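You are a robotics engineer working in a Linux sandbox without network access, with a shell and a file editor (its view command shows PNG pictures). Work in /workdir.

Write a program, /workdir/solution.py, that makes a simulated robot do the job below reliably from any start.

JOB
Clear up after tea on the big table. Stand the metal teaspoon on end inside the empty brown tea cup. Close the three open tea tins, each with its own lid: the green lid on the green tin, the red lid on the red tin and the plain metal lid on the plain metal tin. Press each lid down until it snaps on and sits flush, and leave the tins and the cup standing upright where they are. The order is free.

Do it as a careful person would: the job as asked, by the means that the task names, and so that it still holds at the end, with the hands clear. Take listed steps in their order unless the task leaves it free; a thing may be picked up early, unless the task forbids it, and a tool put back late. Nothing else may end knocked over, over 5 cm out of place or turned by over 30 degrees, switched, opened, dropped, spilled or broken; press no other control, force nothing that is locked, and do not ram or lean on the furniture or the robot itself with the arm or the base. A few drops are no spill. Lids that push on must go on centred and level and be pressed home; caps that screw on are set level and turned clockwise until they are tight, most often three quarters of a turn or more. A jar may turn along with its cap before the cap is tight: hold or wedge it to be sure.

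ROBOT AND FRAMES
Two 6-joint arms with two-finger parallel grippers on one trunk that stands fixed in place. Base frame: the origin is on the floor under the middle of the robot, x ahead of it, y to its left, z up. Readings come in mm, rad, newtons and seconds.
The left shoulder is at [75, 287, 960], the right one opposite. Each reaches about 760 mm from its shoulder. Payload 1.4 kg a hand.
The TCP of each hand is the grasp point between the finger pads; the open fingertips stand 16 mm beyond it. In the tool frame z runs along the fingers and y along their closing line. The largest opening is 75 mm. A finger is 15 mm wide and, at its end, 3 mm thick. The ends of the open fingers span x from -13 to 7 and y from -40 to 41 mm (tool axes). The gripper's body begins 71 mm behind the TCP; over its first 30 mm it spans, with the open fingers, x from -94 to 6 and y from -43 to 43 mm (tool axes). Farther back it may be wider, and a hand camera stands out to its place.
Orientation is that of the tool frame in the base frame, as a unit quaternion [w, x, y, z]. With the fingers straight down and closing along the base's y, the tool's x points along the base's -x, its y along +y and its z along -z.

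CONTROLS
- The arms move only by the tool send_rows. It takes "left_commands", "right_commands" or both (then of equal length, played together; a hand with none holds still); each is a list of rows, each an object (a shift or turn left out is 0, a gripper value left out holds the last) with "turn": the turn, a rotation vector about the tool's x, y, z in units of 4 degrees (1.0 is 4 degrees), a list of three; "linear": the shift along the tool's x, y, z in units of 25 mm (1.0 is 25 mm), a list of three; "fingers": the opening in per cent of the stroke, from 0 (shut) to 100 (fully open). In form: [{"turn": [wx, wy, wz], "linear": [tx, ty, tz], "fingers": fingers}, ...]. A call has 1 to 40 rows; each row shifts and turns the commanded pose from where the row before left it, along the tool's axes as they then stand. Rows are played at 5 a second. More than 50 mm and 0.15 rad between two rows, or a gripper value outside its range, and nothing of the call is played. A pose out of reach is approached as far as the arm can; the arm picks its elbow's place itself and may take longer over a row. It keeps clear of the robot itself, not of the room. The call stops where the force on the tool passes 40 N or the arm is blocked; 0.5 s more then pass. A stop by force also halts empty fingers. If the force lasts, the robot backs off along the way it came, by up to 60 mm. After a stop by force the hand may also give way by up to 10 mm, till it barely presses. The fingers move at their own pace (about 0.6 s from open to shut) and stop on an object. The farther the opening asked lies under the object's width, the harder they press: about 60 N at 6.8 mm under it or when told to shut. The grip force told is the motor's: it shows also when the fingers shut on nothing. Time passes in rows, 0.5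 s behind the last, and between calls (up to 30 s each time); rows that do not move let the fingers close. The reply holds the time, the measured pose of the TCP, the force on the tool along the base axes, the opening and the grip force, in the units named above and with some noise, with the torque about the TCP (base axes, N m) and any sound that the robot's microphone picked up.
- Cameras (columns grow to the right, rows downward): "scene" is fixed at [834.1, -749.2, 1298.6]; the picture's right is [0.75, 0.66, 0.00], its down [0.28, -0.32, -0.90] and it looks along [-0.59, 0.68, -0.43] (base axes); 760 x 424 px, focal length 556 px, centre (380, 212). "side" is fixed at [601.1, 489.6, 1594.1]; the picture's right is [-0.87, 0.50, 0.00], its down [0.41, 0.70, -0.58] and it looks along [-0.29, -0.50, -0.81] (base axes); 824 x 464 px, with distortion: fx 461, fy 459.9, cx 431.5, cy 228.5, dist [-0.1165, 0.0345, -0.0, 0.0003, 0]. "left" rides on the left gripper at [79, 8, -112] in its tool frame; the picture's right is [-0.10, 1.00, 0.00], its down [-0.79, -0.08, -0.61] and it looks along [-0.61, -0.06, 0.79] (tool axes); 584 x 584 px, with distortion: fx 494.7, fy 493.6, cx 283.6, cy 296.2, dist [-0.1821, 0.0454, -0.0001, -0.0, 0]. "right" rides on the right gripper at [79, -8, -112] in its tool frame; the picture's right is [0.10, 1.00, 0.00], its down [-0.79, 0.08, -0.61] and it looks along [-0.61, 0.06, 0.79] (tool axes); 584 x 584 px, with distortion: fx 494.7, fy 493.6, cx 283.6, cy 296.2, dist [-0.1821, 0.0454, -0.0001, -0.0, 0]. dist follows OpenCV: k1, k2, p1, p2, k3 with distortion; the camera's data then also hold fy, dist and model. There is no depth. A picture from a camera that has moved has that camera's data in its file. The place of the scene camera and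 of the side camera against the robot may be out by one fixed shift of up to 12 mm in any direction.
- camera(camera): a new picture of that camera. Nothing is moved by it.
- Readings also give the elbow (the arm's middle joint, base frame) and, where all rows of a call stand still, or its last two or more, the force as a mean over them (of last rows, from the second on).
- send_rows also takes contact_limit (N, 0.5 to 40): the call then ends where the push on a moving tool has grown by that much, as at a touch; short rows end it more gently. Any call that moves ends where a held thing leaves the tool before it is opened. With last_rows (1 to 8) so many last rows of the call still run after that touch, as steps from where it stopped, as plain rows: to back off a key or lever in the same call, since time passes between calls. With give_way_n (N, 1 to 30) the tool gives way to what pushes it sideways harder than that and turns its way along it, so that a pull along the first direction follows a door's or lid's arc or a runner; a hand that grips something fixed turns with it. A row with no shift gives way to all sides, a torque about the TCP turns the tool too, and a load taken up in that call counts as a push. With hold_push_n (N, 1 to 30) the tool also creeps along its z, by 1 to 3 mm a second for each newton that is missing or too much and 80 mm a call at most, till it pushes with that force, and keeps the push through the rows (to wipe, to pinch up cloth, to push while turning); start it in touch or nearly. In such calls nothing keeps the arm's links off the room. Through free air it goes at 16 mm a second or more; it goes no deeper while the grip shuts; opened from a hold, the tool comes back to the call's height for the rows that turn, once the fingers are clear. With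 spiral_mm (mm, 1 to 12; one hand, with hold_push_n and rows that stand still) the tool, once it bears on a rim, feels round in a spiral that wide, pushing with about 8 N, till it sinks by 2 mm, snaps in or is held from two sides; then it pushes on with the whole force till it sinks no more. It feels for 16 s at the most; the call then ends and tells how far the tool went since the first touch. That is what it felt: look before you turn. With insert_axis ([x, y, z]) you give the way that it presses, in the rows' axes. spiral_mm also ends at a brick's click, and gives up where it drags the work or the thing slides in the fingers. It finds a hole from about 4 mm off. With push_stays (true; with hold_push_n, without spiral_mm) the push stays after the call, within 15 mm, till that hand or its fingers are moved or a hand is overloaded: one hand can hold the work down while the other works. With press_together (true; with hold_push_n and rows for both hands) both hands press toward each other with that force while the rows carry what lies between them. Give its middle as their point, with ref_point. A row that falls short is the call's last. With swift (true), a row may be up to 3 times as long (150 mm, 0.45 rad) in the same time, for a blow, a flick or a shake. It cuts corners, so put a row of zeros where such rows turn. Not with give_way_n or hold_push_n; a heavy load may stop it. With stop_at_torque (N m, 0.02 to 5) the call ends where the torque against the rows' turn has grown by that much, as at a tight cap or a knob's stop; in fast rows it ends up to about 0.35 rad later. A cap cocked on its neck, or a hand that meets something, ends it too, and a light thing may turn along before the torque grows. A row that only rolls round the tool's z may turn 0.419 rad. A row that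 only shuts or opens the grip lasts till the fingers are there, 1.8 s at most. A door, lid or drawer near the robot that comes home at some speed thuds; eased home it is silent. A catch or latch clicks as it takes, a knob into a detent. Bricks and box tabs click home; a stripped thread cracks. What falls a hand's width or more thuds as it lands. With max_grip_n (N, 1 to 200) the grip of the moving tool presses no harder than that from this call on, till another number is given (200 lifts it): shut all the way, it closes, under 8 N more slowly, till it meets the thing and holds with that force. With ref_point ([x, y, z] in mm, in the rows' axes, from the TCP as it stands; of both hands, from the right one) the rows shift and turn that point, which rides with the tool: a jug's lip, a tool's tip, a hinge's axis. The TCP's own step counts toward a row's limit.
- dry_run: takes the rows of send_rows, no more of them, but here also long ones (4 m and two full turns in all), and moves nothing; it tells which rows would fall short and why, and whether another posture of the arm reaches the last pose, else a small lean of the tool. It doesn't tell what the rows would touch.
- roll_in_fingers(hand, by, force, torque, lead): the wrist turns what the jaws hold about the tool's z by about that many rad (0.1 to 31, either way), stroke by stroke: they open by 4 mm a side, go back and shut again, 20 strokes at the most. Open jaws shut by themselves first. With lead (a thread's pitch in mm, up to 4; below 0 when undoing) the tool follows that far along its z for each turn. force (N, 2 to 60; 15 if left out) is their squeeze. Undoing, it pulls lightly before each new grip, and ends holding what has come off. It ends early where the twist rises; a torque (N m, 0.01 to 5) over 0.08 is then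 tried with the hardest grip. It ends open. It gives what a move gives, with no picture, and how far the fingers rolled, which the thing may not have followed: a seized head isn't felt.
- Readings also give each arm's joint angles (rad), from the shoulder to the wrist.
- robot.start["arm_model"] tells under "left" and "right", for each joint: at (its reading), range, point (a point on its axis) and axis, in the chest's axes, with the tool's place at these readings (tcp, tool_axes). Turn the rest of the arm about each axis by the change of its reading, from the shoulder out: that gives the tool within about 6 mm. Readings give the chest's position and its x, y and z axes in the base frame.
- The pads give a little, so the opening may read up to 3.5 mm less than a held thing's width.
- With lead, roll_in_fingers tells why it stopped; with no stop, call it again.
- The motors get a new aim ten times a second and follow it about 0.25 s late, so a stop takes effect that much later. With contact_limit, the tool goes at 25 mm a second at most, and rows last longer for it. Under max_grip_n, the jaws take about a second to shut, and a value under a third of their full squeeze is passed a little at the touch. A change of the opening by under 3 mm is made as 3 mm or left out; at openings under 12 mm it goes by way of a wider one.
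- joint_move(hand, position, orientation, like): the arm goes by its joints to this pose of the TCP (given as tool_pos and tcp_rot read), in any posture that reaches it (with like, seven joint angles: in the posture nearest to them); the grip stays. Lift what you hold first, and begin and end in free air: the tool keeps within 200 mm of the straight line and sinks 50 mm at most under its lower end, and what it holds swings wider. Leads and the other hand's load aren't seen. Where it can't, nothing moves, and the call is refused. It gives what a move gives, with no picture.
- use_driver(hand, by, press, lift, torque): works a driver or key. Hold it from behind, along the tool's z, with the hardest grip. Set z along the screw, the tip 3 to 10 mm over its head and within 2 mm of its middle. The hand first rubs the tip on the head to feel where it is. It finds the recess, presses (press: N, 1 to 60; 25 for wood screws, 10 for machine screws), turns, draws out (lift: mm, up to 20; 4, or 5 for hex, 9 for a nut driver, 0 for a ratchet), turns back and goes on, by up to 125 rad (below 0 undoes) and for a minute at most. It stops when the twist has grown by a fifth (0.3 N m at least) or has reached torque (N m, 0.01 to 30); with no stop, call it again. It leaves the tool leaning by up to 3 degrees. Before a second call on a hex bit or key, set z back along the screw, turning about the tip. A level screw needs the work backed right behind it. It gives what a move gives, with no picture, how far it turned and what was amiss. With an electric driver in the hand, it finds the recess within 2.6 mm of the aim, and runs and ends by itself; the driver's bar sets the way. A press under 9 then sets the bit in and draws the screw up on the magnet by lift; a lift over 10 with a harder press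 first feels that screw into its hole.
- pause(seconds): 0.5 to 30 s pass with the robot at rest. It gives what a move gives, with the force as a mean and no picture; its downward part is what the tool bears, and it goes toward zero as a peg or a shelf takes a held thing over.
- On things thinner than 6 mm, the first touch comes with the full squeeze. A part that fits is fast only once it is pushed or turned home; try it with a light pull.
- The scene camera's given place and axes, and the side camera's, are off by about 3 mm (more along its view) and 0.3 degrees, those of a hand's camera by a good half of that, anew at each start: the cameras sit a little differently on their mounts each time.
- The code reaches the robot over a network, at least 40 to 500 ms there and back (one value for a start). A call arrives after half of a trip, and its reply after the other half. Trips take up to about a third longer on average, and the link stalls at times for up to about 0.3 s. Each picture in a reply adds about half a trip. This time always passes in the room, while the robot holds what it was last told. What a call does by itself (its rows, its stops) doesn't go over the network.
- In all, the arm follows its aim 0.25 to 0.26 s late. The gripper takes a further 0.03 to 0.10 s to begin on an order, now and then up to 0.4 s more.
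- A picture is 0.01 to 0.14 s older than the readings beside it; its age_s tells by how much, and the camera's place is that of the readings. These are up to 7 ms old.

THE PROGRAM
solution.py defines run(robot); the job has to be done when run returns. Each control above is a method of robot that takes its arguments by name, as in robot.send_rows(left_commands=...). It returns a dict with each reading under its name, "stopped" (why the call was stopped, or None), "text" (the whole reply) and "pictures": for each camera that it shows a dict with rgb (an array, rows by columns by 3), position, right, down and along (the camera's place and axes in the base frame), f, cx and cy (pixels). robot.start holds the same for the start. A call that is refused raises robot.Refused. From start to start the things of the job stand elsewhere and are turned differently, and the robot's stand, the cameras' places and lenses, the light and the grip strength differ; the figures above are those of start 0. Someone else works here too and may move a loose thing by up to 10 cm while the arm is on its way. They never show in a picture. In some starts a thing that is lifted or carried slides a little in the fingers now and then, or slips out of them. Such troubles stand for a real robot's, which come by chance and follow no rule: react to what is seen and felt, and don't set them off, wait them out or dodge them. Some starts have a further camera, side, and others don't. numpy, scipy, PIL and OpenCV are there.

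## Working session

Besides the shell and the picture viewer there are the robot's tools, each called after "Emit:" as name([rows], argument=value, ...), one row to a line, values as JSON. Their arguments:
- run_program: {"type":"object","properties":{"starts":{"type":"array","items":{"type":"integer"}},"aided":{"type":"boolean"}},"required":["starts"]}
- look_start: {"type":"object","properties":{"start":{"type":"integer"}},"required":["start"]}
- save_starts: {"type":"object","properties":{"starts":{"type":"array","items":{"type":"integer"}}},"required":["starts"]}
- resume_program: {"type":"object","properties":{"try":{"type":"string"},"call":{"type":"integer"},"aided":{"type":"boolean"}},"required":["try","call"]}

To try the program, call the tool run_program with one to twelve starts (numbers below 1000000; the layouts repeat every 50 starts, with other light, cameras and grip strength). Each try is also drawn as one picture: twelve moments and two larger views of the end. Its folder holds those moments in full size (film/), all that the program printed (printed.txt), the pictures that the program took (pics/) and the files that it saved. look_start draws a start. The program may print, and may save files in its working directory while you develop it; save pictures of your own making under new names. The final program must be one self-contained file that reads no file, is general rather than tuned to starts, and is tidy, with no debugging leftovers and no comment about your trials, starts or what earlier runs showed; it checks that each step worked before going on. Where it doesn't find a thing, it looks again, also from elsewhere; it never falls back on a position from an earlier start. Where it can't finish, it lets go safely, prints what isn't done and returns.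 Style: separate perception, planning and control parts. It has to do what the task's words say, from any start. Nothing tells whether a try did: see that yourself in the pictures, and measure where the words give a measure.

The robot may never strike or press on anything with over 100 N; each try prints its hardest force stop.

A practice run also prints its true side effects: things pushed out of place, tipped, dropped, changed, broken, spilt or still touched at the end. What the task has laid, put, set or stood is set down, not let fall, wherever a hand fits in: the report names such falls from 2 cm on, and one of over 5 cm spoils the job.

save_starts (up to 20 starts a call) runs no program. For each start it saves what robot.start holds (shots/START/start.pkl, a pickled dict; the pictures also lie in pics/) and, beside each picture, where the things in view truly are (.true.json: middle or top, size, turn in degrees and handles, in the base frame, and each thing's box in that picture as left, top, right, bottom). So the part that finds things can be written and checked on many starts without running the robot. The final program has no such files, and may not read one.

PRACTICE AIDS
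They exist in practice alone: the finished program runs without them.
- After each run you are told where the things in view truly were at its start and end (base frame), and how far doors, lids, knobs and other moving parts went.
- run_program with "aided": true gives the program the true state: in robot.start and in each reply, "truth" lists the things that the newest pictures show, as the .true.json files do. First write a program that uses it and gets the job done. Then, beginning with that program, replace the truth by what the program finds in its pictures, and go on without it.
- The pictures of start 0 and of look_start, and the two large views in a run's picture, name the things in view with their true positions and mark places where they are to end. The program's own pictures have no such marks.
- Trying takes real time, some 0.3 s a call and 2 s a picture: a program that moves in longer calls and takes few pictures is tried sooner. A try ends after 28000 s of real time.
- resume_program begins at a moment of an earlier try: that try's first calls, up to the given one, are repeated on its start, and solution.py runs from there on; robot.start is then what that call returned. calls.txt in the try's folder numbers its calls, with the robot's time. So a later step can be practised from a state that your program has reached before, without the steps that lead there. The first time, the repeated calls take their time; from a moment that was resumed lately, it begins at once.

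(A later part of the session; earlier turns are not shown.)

Emit:
run_program(starts=[446,419,412,401,404,413,418,425,428,440])

```text
start 446: the program ran to its end; ended at 266 s after 158 calls; force stops 0; side effects: none; picture: runs/044_start446/film.png
truly, at the start (base frame, mm): tea caddy middle [560.0, -148.0, 794.0], turned -78.0 degrees; tea caddy middle [546.0, 135.0, 794.0], turned 15.0 degrees; tea tin middle [585.0, 26.0, 805.0], turned 27.0 degrees; teaspoon middle [435.0, 13.0, 747.0], turned -41.0 degrees; brown tea cup middle [546.0, 350.0, 779.0], turned -17.0 degrees; tea caddy lid middle [450.0, 140.0, 754.0], turned 90.0 degrees; tea tin lid middle [440.0, -120.0, 754.0], turned 90.0 degrees; tea caddy lid middle [450.0, -240.0, 754.0], turned 90.0 degrees
truly, at the end (base frame, mm): tea caddy middle [554.0, -150.0, 794.0], turned -69.0 degrees; tea caddy middle [542.0, 139.0, 794.0], turned 10.0 degrees; tea tin middle [586.0, 27.0, 805.0], turned 25.0 degrees; teaspoon middle [551.0, 375.0, 811.0], turned -104.0 degrees; brown tea cup middle [546.0, 350.0, 779.0], turned -17.0 degrees; tea caddy lid middle [542.0, 139.0, 839.0], turned 82.0 degrees; tea caddy lid middle [554.0, -150.0, 839.0], turned 92.0 degrees
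truly, parts that move: coffee mill crank turns from 0 (shut) to 360 (open) degrees: -0 at the start, -0 to -0 on the way, -0 at the end; coffee mill drawer slides from 0 (shut) to 70 (open) mm: -0 at the start, -0 to -0 on the way, -0 at the end; pickle press screw turns from 0 (shut) to 2160 (open) degrees: 0 at the start, 0 to 0 on the way, 0 at the end; pickle press spindle slides from 0 (shut) to 121 (open) mm: 0 at the start, 0 to 0 on the way, 0 at the end; pickle press plate slides from 0 (shut) to 25 (open) mm: -0 at the start, -0 to -0 on the way, -0 at the end; takoyaki griddle switch turns from 0 (shut) to 20 (open) degrees: -0 at the start, -0 to -0 on the way, -0 at the end; toaster browning dial turns from 0 (shut) to 250 (open) degrees: 100 at the start, 100 to 100 on the way, 100 at the end
all done

start 419: the program ran to its end; ended at 341 s after 189 calls; force stops 0; side effects: none; picture: runs/044_start419/film.png
truly, at the start (base frame, mm): tea caddy middle [580.0, -225.0, 794.0], turned 17.0 degrees; tea caddy middle [545.0, 13.0, 794.0], turned 107.0 degrees; tea tin middle [582.0, -101.0, 805.0], turned -135.0 degrees; teaspoon middle [432.0, -34.0, 747.0], turned 91.0 degrees; brown tea cup middle [531.0, 259.0, 779.0], turned 153.0 degrees; tea caddy lid middle [450.0, 90.0, 754.0], turned 90.0 degrees; tea caddy lid middle [450.0, -290.0, 754.0], turned 90.0 degrees; tea tin lid middle [440.0, -170.0, 754.0], turned 90.0 degrees
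truly, at the end (base frame, mm): tea caddy middle [576.0, -226.0, 794.0], turned 19.0 degrees; tea caddy middle [543.0, 16.0, 794.0], turned 101.0 degrees; tea tin middle [576.0, -103.0, 805.0], turned -134.0 degrees; teaspoon middle [538.0, 284.0, 810.0], turned -104.0 degrees; brown tea cup middle [531.0, 259.0, 779.0], turned 153.0 degrees; tea caddy lid middle [576.0, -226.0, 839.0], turned 92.0 degrees; kitchen timer middle [500.0, 785.0, 915.0], turned -180.0 degrees; kitchen timer start key middle [466.0, 809.0, 930.0], slid to -0.0 (shut 0.0, open 3.0); kitchen timer seconds key middle [500.0, 809.0, 930.0], slid to -0.0 (shut 0.0, open 3.0)
truly, parts that move: coffee mill crank turns from 0 (shut) to 360 (open) degrees: -0 at the start, -0 to -0 on the way, -0 at the end; coffee mill drawer slides from 0 (shut) to 70 (open) mm: -0 at the start, -0 to -0 on the way, -0 at the end; pickle press screw turns from 0 (shut) to 2160 (open) degrees: 0 at the start, 0 to 0 on the way, 0 at the end; pickle press spindle slides from 0 (shut) to 121 (open) mm: 0 at the start, 0 to 0 on the way, 0 at the end; pickle press plate slides from 0 (shut) to 25 (open) mm: -0 at the start, -0 to -0 on the way, -0 at the end; kitchen timer start key slides from 0 (shut) to 3 (open) mm: -0 at the start, -0 to -0 on the way, -0 at the end; kitchen timer seconds key slides from 0 (shut) to 3 (open) mm: -0 at the start, -0 to -0 on the way, -0 at the end; takoyaki griddle switch turns from 0 (shut) to 20 (open) degrees: -0 at the start, -0 to -0 on the way, -0 at the end
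all done

start 412: the program ran to its end; ended at 323 s after 177 calls; force stops 0; side effects: none; picture: runs/044_start412/film.png
truly, at the start (base frame, mm): tea caddy middle [579.0, -144.0, 794.0], turned -143.0 degrees; tea caddy middle [571.0, 159.0, 794.0], turned -34.0 degrees; tea tin middle [535.0, -22.0, 805.0], turned 165.0 degrees; teaspoon middle [430.0, 108.0, 747.0], turned -166.0 degrees; brown tea cup middle [447.0, 285.0, 779.0], turned -96.0 degrees; tea caddy lid middle [450.0, 190.0, 754.0], turned 90.0 degrees; tea tin lid middle [440.0, -70.0, 754.0], turned 90.0 degrees; tea caddy lid middle [450.0, -190.0, 754.0], turned 90.0 degrees
truly, at the end (base frame, mm): tea caddy middle [570.0, -144.0, 794.0], turned -134.0 degrees; tea caddy middle [569.0, 160.0, 794.0], turned -36.0 degrees; tea tin middle [534.0, -23.0, 805.0], turned 165.0 degrees; teaspoon middle [451.0, 310.0, 810.0], turned -111.0 degrees; brown tea cup middle [447.0, 285.0, 779.0], turned -96.0 degrees; tea caddy lid middle [569.0, 160.0, 839.0], turned 47.0 degrees
truly, parts that move: coffee mill crank turns from 0 (shut) to 360 (open) degrees: -0 at the start, -0 to -0 on the way, -0 at the end; coffee mill drawer slides from 0 (shut) to 70 (open) mm: -0 at the start, -0 to -0 on the way, -0 at the end; pickle press screw turns from 0 (shut) to 2160 (open) degrees: 0 at the start, 0 to 0 on the way, 0 at the end; pickle press spindle slides from 0 (shut) to 121 (open) mm: 0 at the start, 0 to 0 on the way, 0 at the end; takoyaki griddle switch turns from 0 (shut) to 20 (open) degrees: -0 at the start, -0 to -0 on the way, -0 at the end; portable gas stove cartridge lever slides from 0 (shut) to 30 (open) mm: 0 at the start, 0 to 0 on the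 way, 0 at the end; toaster browning dial turns from 0 (shut) to 250 (open) degrees: 100 at the start, 100 to 100 on the way, 100 at the end; pickle press plate slides from 0 (shut) to 25 (open) mm: -0 at the start, -0 to -0 on the way, -0 at the end
spoon: the spoon is not where it was
all done

start 401: the program ran to its end; ended at 384 s after 195 calls; force stops 0; side effects: none; picture: runs/044_start401/film.png
truly, at the start (base frame, mm): tea caddy middle [538.0, -208.0, 794.0], turned 59.0 degrees; tea caddy middle [540.0, 76.0, 794.0], turned 109.0 degrees; tea tin middle [539.0, -68.0, 805.0], turned 118.0 degrees; teaspoon middle [381.0, 53.0, 747.0], turned -177.0 degrees; brown tea cup middle [543.0, 284.0, 779.0], turned -105.0 degrees; tea caddy lid middle [400.0, 140.0, 754.0], turned 90.0 degrees; tea tin lid middle [390.0, -120.0, 754.0], turned 90.0 degrees; tea caddy lid middle [400.0, -240.0, 754.0], turned 90.0 degrees; takoyaki griddle switch middle [611.0, -340.0, 770.0], turned to -0.0 degrees (shut 0.0, open 20.0)
truly, at the end (base frame, mm): tea caddy middle [535.0, -209.0, 794.0], turned 60.0 degrees; tea caddy middle [534.0, 80.0, 794.0], turned 101.0 degrees; tea tin middle [537.0, -69.0, 805.0], turned 118.0 degrees; teaspoon middle [553.0, 264.0, 810.0], turned 82.0 degrees; brown tea cup middle [543.0, 284.0, 779.0], turned -105.0 degrees; tea caddy lid middle [535.0, -209.0, 839.0], turned 92.0 degrees; takoyaki griddle switch middle [611.0, -340.0, 770.0], turned to -0.0 degrees (shut 0.0, open 20.0); pickle press screw middle [680.0, 571.0, 980.0], turned to 0.0 degrees (shut 0.0, open 2160.0); kitchen timer middle [450.0, 835.0, 915.0], turned -180.0 degrees; kitchen timer start key middle [416.0, 859.0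, 930.0], slid to -0.0 (shut 0.0, open 3.0)
truly, parts that move: takoyaki griddle switch turns from 0 (shut) to 20 (open) degrees: -0 at the start, -0 to -0 on the way, -0 at the end; coffee mill crank turns from 0 (shut) to 360 (open) degrees: -0 at the start, -0 to -0 on the way, -0 at the end; coffee mill drawer slides from 0 (shut) to 70 (open) mm: -0 at the start, -0 to -0 on the way, -0 at the end; pickle press screw turns from 0 (shut) to 2160 (open) degrees: 0 at the start, 0 to 0 on the way, 0 at the end; pickle press plate slides from 0 (shut) to 25 (open) mm: -0 at the start, -0 to -0 on the way, -0 at the end; kitchen timer start key slides from 0 (shut) to 3 (open) mm: -0 at the start, -0 to -0 on the way, -0 at the end; pickle press spindle slides from 0 (shut) to 121 (open) mm: 0 at the start, 0 to 0 on the way, 0 at the end
spoon: the spoon is not where it was
spoon: stopped in row 12 (left hand): the held thing left the tool; the commanded pose is now the measured one
all done

start 404: the program ran to its end; ended at 336 s after 195 calls; force stops 0; side effects: none; picture: runs/044_start404/film.png
truly, at the start (base frame, mm): tea caddy middle [534.0, -262.0, 794.0], turned -162.0 degrees; tea caddy middle [518.0, 164.0, 794.0], turned -4.0 degrees; tea tin middle [537.0, -131.0, 805.0], turned -157.0 degrees; teaspoon middle [486.0, -49.0, 747.0], turned -6.0 degrees; brown tea cup middle [526.0, 316.0, 779.0], turned -161.0 degrees; tea caddy lid middle [400.0, 140.0, 754.0], turned 90.0 degrees; tea tin lid middle [390.0, -120.0, 754.0], turned 90.0 degrees; tea caddy lid middle [400.0, -240.0, 754.0], turned 90.0 degrees
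truly, at the end (base frame, mm): tea caddy middle [534.0, -262.0, 794.0], turned -162.0 degrees; tea caddy middle [513.0, 166.0, 794.0], turned -8.0 degrees; tea tin middle [536.0, -131.0, 805.0], turned -159.0 degrees; teaspoon middle [531.0, 289.0, 813.0], turned 102.0 degrees; brown tea cup middle [526.0, 316.0, 779.0], turned -161.0 degrees; tea caddy lid middle [400.0, -240.0, 754.0], turned 90.0 degrees; tea caddy lid middle [513.0, 166.0, 839.0], turned 93.0 degrees; takoyaki griddle switch middle [611.0, -340.0, 770.0], turned to -0.0 degrees (shut 0.0, open 20.0); tea tin lid middle [536.0, -131.0, 861.0], turned 94.0 degrees; kitchen timer middle [450.0, 835.0, 915.0], turned -180.0 degrees; pickle press screw middle [680.0, 571.0, 980.0], turned to 0.0 degrees (shut 0.0, open 2160.0)
truly, parts that move: coffee mill crank turns from 0 (shut) to 360 (open) degrees: -0 at the start, -0 to -0 on the way, -0 at the end; coffee mill drawer slides from 0 (shut) to 70 (open) mm: -0 at the start, -0 to -0 on the way, -0 at the end; pickle press screw turns from 0 (shut) to 2160 (open) degrees: 0 at the start, 0 to 0 on the way, 0 at the end; pickle press spindle slides from 0 (shut) to 121 (open) mm: 0 at the start, 0 to 0 on the way, 0 at the end; pickle press plate slides from 0 (shut) to 25 (open) mm: -0 at the start, -0 to -0 on the way, -0 at the end; kitchen timer start key slides from 0 (shut) to 3 (open) mm: -0 at the start, -0 to -0 on the way, -0 at the end; takoyaki griddle switch turns from 0 (shut) to 20 (open) degrees: -0 at the start, -0 to -0 on the way, -0 at the end; toaster browning dial turns from 0 (shut) to 250 (open) degrees: 100 at the start, 100 to 100 on the way, 100 at the end
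green tin: the green lid is not where it was
green tin: the green lid is not where it was
green tin: the green lid is not where it was
green tin: the green lid is not where it was
green tin: the green lid is not where it was
green tin: the green lid is not where it was
green tin: the green lid is not where it was
green tin: the green lid is not where it was
green tin: the green lid is not where it was
not done: green tin

start 413: the program ran to its end; ended at 274 s after 158 calls; force stops 0; side effects: none; picture: runs/044_start413/film.png
truly, at the start (base frame, mm): tea caddy middle [558.0, -209.0, 794.0], turned -165.0 degrees; tea caddy middle [533.0, 86.0, 794.0], turned 125.0 degrees; tea tin middle [539.0, -72.0, 805.0], turned 98.0 degrees; teaspoon middle [377.0, 14.0, 747.0], turned -5.0 degrees; brown tea cup middle [487.0, 245.0, 779.0], turned -20.0 degrees; tea caddy lid middle [400.0, 140.0, 754.0], turned 90.0 degrees; tea tin lid middle [390.0, -120.0, 754.0], turned 90.0 degrees; tea caddy lid middle [400.0, -240.0, 754.0], turned 90.0 degrees
truly, at the end (base frame, mm): tea caddy middle [553.0, -210.0, 794.0], turned -167.0 degrees; tea caddy middle [528.0, 90.0, 794.0], turned 117.0 degrees; tea tin middle [537.0, -73.0, 805.0], turned 97.0 degrees; teaspoon middle [486.0, 227.0, 804.0], turned 78.0 degrees; brown tea cup middle [487.0, 245.0, 779.0], turned -20.0 degrees; tea caddy lid middle [553.0, -210.0, 839.0], turned 92.0 degrees; takoyaki griddle switch middle [611.0, -340.0, 770.0], turned to -0.0 degrees (shut 0.0, open 20.0)
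truly, parts that move: coffee mill crank turns from 0 (shut) to 360 (open) degrees: -0 at the start, -0 to -0 on the way, -0 at the end; coffee mill drawer slides from 0 (shut) to 70 (open) mm: -0 at the start, -0 to -0 on the way, -0 at the end; pickle press screw turns from 0 (shut) to 2160 (open) degrees: 0 at the start, 0 to 0 on the way, 0 at the end; pickle press plate slides from 0 (shut) to 25 (open) mm: -0 at the start, -0 to -0 on the way, -0 at the end; takoyaki griddle switch turns from 0 (shut) to 20 (open) degrees: -0 at the start, -0 to -0 on the way, -0 at the end; pickle press spindle slides from 0 (shut) to 121 (open) mm: 0 at the start, 0 to 0 on the way, 0 at the end
all done

start 418: the program ran to its end; ended at 268 s after 153 calls; force stops 0; side effects: none; picture: runs/044_start418/film.png
truly, at the start (base frame, mm): tea caddy middle [504.0, -198.0, 794.0], turned -20.0 degrees; tea caddy middle [523.0, 121.0, 794.0], turned -96.0 degrees; tea tin middle [526.0, -64.0, 805.0], turned -157.0 degrees; teaspoon middle [388.0, -20.0, 747.0], turned 4.0 degrees; brown tea cup middle [522.0, 244.0, 779.0], turned -14.0 degrees; tea caddy lid middle [400.0, 140.0, 754.0], turned 90.0 degrees; tea tin lid middle [390.0, -120.0, 754.0], turned 90.0 degrees; tea caddy lid middle [400.0, -240.0, 754.0], turned 90.0 degrees; takoyaki griddle switch middle [611.0, -340.0, 770.0], turned to -0.0 degrees (shut 0.0, open 20.0)
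truly, at the end (base frame, mm): tea caddy middle [496.0, -200.0, 794.0], turned -19.0 degrees; tea caddy middle [518.0, 126.0, 794.0], turned -109.0 degrees; tea tin middle [522.0, -68.0, 805.0], turned -161.0 degrees; teaspoon middle [525.0, 219.0, 809.0], turned 102.0 degrees; brown tea cup middle [522.0, 244.0, 779.0], turned -14.0 degrees; tea caddy lid middle [496.0, -200.0, 839.0], turned 86.0 degrees; takoyaki griddle switch middle [611.0, -340.0, 770.0], turned to -0.0 degrees (shut 0.0, open 20.0); pickle press screw middle [680.0, 571.0, 980.0], turned to 0.0 degrees (shut 0.0, open 2160.0); tea caddy lid middle [518.0, 126.0, 839.0], turned 97.0 degrees; kitchen timer middle [450.0, 835.0, 915.0], turned -180.0 degrees; pickle press spindle middle [680.0, 580.0, 947.0], slid to 0.0 (shut 0.0, open 121.0); kitchen timer start key middle [416.0, 859.0, 930.0], slid to -0.0 (shut 0.0, open 3.0)
truly, parts that move: takoyaki griddle switch turns from 0 (shut) to 20 (open) degrees: -0 at the start, -0 to -0 on the way, -0 at the end; coffee mill crank turns from 0 (shut) to 360 (open) degrees: -0 at the start, -0 to -0 on the way, -0 at the end; coffee mill drawer slides from 0 (shut) to 70 (open) mm: -0 at the start, -0 to -0 on the way, -0 at the end; pickle press screw turns from 0 (shut) to 2160 (open) degrees: 0 at the start, 0 to 0 on the way, 0 at the end; pickle press spindle slides from 0 (shut) to 121 (open) mm: 0 at the start, 0 to 0 on the way, 0 at the end; pickle press plate slides from 0 (shut) to 25 (open) mm: -0 at the start, -0 to -0 on the way, -0 at the end; kitchen timer start key slides from 0 (shut) to 3 (open) mm: -0 at the start, -0 to -0 on the way, -0 at the end; portable gas stove gas pointer turns from 0 (shut) to 60 (open) degrees: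 -0 at the start, -0 to -0 on the way, -0 at the end
spoon: the spoon is not where it was
all done

start 425: the program ran to its end; ended at 444 s after 221 calls; force stops 0; side effects: none; picture: runs/044_start425/film.png
truly, at the start (base frame, mm): tea caddy middle [542.0, -245.0, 794.0], turned 144.0 degrees; tea caddy middle [520.0, 47.0, 794.0], turned 90.0 degrees; tea tin middle [485.0, -50.0, 805.0], turned -170.0 degrees; teaspoon middle [371.0, 19.0, 747.0], turned 115.0 degrees; brown tea cup middle [527.0, 357.0, 779.0], turned 103.0 degrees; tea caddy lid middle [400.0, 140.0, 754.0], turned 90.0 degrees; tea tin lid middle [390.0, -120.0, 754.0], turned 90.0 degrees; tea caddy lid middle [400.0, -240.0, 754.0], turned 90.0 degrees
truly, at the end (base frame, mm): tea caddy middle [539.0, -243.0, 794.0], turned 136.0 degrees; tea caddy middle [521.0, 47.0, 794.0], turned 85.0 degrees; tea tin middle [483.0, -50.0, 805.0], turned -169.0 degrees; teaspoon middle [534.0, 382.0, 811.0], turned -109.0 degrees; brown tea cup middle [527.0, 357.0, 779.0], turned 103.0 degrees; tea caddy lid middle [539.0, -243.0, 839.0], turned 86.0 degrees; takoyaki griddle switch middle [611.0, -340.0, 770.0], turned to -0.0 degrees (shut 0.0, open 20.0); pickle press screw middle [680.0, 571.0, 980.0], turned to 0.0 degrees (shut 0.0, open 2160.0); kitchen timer middle [450.0, 835.0, 915.0], turned -180.0 degrees; pickle press spindle middle [680.0, 580.0, 947.0], slid to 0.0 (shut 0.0, open 121.0); kitchen timer start key middle [416.0, 859.0, 930.0], slid to -0.0 (shut 0.0, open 3.0)
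truly, parts that move: coffee mill crank turns from 0 (shut) to 360 (open) degrees: -0 at the start, -0 to -0 on the way, -0 at the end; coffee mill drawer slides from 0 (shut) to 70 (open) mm: -0 at the start, -0 to -0 on the way, -0 at the end; pickle press screw turns from 0 (shut) to 2160 (open) degrees: 0 at the start, 0 to 0 on the way, 0 at the end; pickle press spindle slides from 0 (shut) to 121 (open) mm: 0 at the start, 0 to 0 on the way, 0 at the end; pickle press plate slides from 0 (shut) to 25 (open) mm: -0 at the start, -0 to -0 on the way, -0 at the end; kitchen timer start key slides from 0 (shut) to 3 (open) mm: -0 at the start, -0 to -0 on the way, -0 at the end; takoyaki griddle switch turns from 0 (shut) to 20 (open) degrees: -0 at the start, -0 to -0 on the way, -0 at the end
spoon: stopped in row 5 (left hand): the held thing left the tool; the commanded pose is now the measured one
all done

start 428: the program ran to its end; ended at 462 s after 230 calls; force stops 0; side effects: none; picture: runs/044_start428/film.png
truly, at the start (base frame, mm): tea caddy middle [499.0, -245.0, 794.0], turned -71.0 degrees; tea caddy middle [537.0, 50.0, 794.0], turned 57.0 degrees; tea tin middle [504.0, -121.0, 805.0], turned -115.0 degrees; teaspoon middle [379.0, -33.0, 747.0], turned -176.0 degrees; brown tea cup middle [418.0, 215.0, 779.0], turned -29.0 degrees; tea caddy lid middle [400.0, 90.0, 754.0], turned 90.0 degrees; tea caddy lid middle [400.0, -290.0, 754.0], turned 90.0 degrees; tea tin lid middle [390.0, -170.0, 754.0], turned 90.0 degrees; takoyaki griddle switch middle [611.0, -390.0, 770.0], turned to -0.0 degrees (shut 0.0, open 20.0)
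truly, at the end (base frame, mm): tea caddy middle [491.0, -246.0, 794.0], turned -56.0 degrees; tea caddy middle [529.0, 53.0, 794.0], turned 55.0 degrees; tea tin middle [501.0, -123.0, 805.0], turned -117.0 degrees; teaspoon middle [421.0, 191.0, 809.0], turned 90.0 degrees; brown tea cup middle [418.0, 215.0, 779.0], turned -29.0 degrees; tea caddy lid middle [491.0, -246.0, 839.0], turned 84.0 degrees; kitchen timer middle [450.0, 785.0, 915.0], turned -180.0 degrees; kitchen timer start key middle [416.0, 809.0, 930.0], slid to -0.0 (shut 0.0, open 3.0); kitchen timer seconds key middle [450.0, 809.0, 930.0], slid to -0.0 (shut 0.0, open 3.0); tea tin lid middle [501.0, -123.0, 861.0], turned 69.0 degrees; kitchen timer minute key middle [484.0, 809.0, 930.0], slid to -0.0 (shut 0.0, open 3.0); takoyaki griddle switch middle [611.0, -390.0, 770.0], turned to -0.0 degrees (shut 0.0, open 20.0)
truly, parts that move: takoyaki griddle switch turns from 0 (shut) to 20 (open) degrees: -0 at the start, -0 to -0 on the way, -0 at the end; coffee mill crank turns from 0 (shut) to 360 (open) degrees: -0 at the start, -0 to -0 on the way, -0 at the end; coffee mill drawer slides from 0 (shut) to 70 (open) mm: -0 at the start, -0 to -0 on the way, -0 at the end; pickle press screw turns from 0 (shut) to 2160 (open) degrees: 0 at the start, 0 to 0 on the way, 0 at the end; pickle press plate slides from 0 (shut) to 25 (open) mm: -0 at the start, -0 to -0 on the way, -0 at the end; kitchen timer start key slides from 0 (shut) to 3 (open) mm: -0 at the start, -0 to -0 on the way, -0 at the end; kitchen timer seconds key slides from 0 (shut) to 3 (open) mm: -0 at the start, -0 to -0 on the way, -0 at the end; kitchen timer minute key slides from 0 (shut) to 3 (open) mm: -0 at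 the start, -0 to -0 on the way, -0 at the end
spoon: the spoon is not where it was
spoon: stopped in row 9 (left hand): the held thing left the tool; the commanded pose is now the measured one
all done

start 440: the program ran to its end; ended at 312 s after 141 calls; force stops 0; side effects: none; picture: runs/044_start440/film.png
truly, at the start (base frame, mm): tea caddy middle [466.0, -318.0, 794.0], turned -139.0 degrees; tea caddy middle [460.0, 35.0, 794.0], turned 86.0 degrees; tea tin middle [454.0, -156.0, 805.0], turned 94.0 degrees; teaspoon middle [389.0, -64.0, 747.0], turned -166.0 degrees; brown tea cup middle [424.0, 212.0, 779.0], turned 111.0 degrees; tea caddy lid middle [350.0, 90.0, 754.0], turned 90.0 degrees; tea tin lid middle [340.0, -170.0, 754.0], turned 90.0 degrees; tea caddy lid middle [350.0, -290.0, 754.0], turned 90.0 degrees; coffee mill crank middle [640.0, 202.0, 907.0], turned to -0.0 degrees (shut 0.0, open 360.0); takoyaki griddle switch middle [561.0, -390.0, 770.0], turned to -0.0 degrees (shut 0.0, open 20.0); sesame mortar middle [630.0, 40.0, 772.0], turned 90.0 degrees; green tea cup middle [600.0, -110.0, 779.0], turned 90.0 degrees
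truly, at the end (base frame, mm): tea caddy middle [463.0, -318.0, 794.0], turned -136.0 degrees; tea caddy middle [456.0, 38.0, 794.0], turned 86.0 degrees; tea tin middle [452.0, -158.0, 805.0], turned 94.0 degrees; teaspoon middle [451.0, -12.0, 747.0], turned -170.0 degrees; brown tea cup middle [424.0, 212.0, 779.0], turned 111.0 degrees; tea caddy lid middle [463.0, -318.0, 839.0], turned 126.0 degrees; tea tin lid middle [452.0, -158.0, 861.0], turned 85.0 degrees; kitchen timer middle [400.0, 785.0, 915.0], turned -180.0 degrees; takoyaki griddle switch middle [561.0, -390.0, 770.0], turned to -0.0 degrees (shut 0.0, open 20.0); pickle press screw middle [630.0, 521.0, 980.0], turned to 0.0 degrees (shut 0.0, open 2160.0); pickle press spindle middle [630.0, 530.0, 947.0], slid to 0.0 (shut 0.0, open 121.0); pickle press plate middle [630.0, 530.0, 875.0], slid to -0.0 (shut 0.0, open 25.0); pickle press middle [630.0, 530.0, 848.0], turned -90.0 degrees
truly, parts that move: coffee mill crank turns from 0 (shut) to 360 (open) degrees: -0 at the start, -0 to -0 on the way, -0 at the end; takoyaki griddle switch turns from 0 (shut) to 20 (open) degrees: -0 at the start, -0 to -0 on the way, -0 at the end; coffee mill drawer slides from 0 (shut) to 70 (open) mm: -0 at the start, -0 to -0 on the way, -0 at the end; pickle press screw turns from 0 (shut) to 2160 (open) degrees: 0 at the start, 0 to 0 on the way, 0 at the end; pickle press spindle slides from 0 (shut) to 121 (open) mm: 0 at the start, 0 to 0 on the way, 0 at the end; pickle press plate slides from 0 (shut) to 25 (open) mm: -0 at the start, -0 to -0 on the way, -0 at the end
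spoon: the spoon is not where it was
spoon: no way to get at the spoon
spoon: no way to get at the spoon
spoon: no way to get at the spoon
spoon: no way to get at the spoon
spoon: no way to get at the spoon
spoon: no way to get at the spoon
spoon: no way to get at the spoon
spoon: no way to get at the spoon
not done: spoon
```

View /workdir/runs/044_start404/film.png

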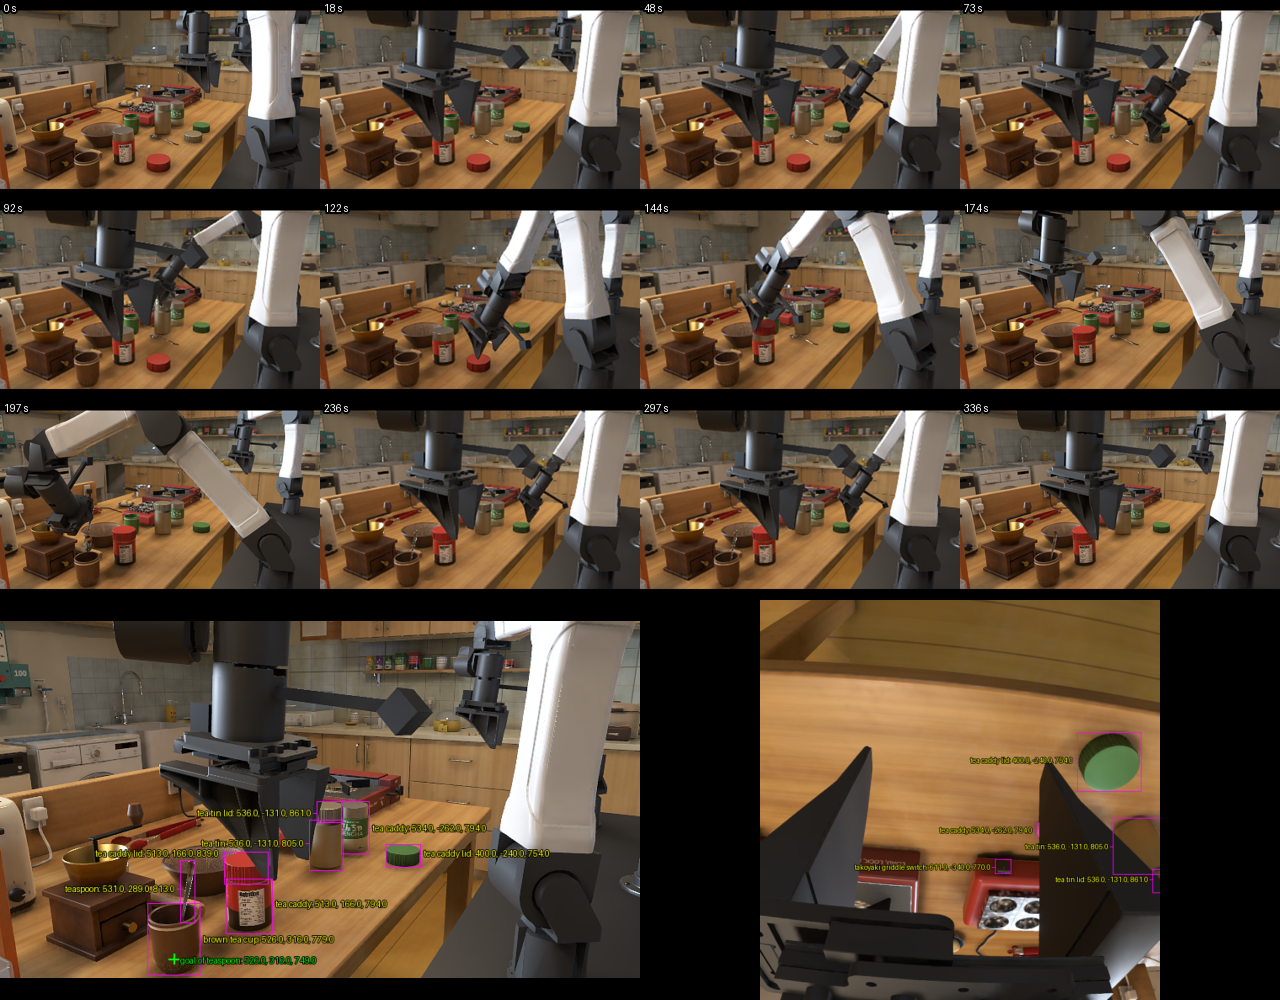

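View /workdir/runs/044_start440/film.png

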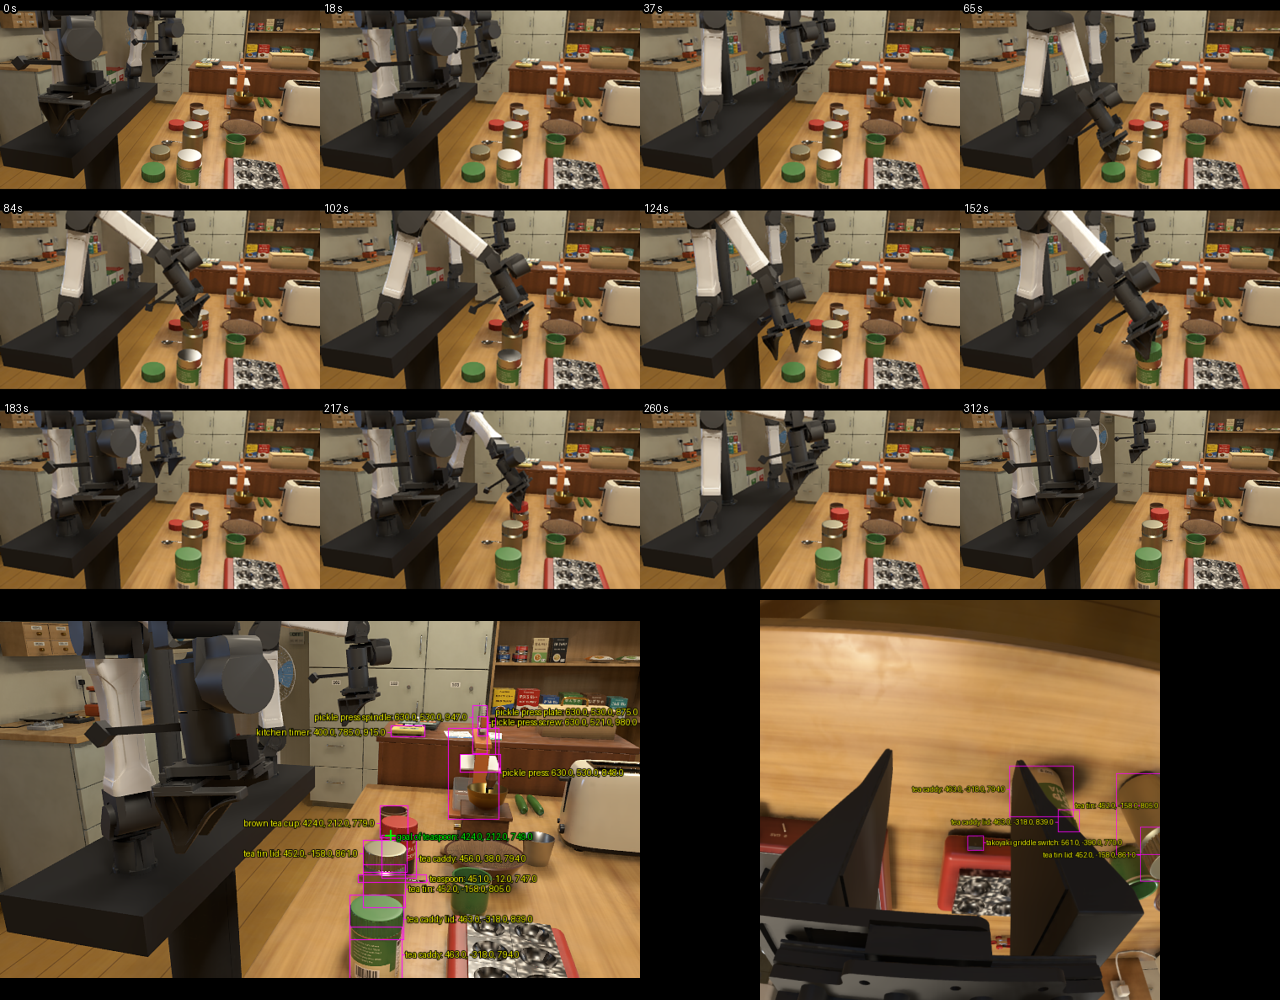

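```bash
cd /workdir && ls dev/src && wc -l dev/src/* && ls runs/044_start404 runs/044_start404/pics | head -120
```

```text
00_head.py
10_arm.py
20_view.py
22_fit.py
24_find.py
26_scene.py
30_plan.py
40_control.py
50_job.py
  111 dev/src/00_head.py
  134 dev/src/10_arm.py
   89 dev/src/20_view.py
  167 dev/src/22_fit.py
  181 dev/src/24_find.py
  167 dev/src/26_scene.py
  282 dev/src/30_plan.py
  120 dev/src/40_control.py
  528 dev/src/50_job.py
 1779 total
runs/044_start404:
calls.txt
film
film.png
pics
printed.txt
solution.py

runs/044_start404/pics:
000_left.json
000_left.png
000_right.json
000_right.png
000_scene.json
000_scene.png
000_side.json
000_side.png
005_left.json
005_left.png
008_left.json
008_left.png
011_left.json
011_left.png
013_left.json
013_left.png
018_right.json
018_right.png
021_right.json
021_right.png
023_right.json
023_right.png
026_right.json
026_right.png
029_right.json
029_right.png
033_right.json
033_right.png
040_right.json
040_right.png
044_right.json
044_right.png
051_right.json
051_right.png
056_right.json
056_right.png
058_right.json
058_right.png
081_right.json
081_right.png
085_left.json
085_left.png
089_left.json
089_left.png
094_left.json
094_left.png
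099_left.json
099_left.png
102_left.json
102_left.png
121_left.json
121_left.png
123_left.json
123_left.png
126_left.json
126_left.png
127_scene.json
127_scene.png
130_left.json
130_left.png
141_scene.json
141_scene.png
146_left.json
146_left.png
150_right.json
150_right.png
153_right.json
153_right.png
160_right.json
160_right.png
164_right.json
164_right.png
170_right.json
170_right.png
174_right.json
174_right.png
180_right.json
180_right.png
184_right.json
184_right.png
190_right.json
190_right.png
194_right.json
194_right.png
200_right.json
200_right.png
204_right.json
204_right.png
210_right.json
210_right.png
213_right.json
213_right.png
220_right.json
220_right.png
223_right.json
223_right.png
```

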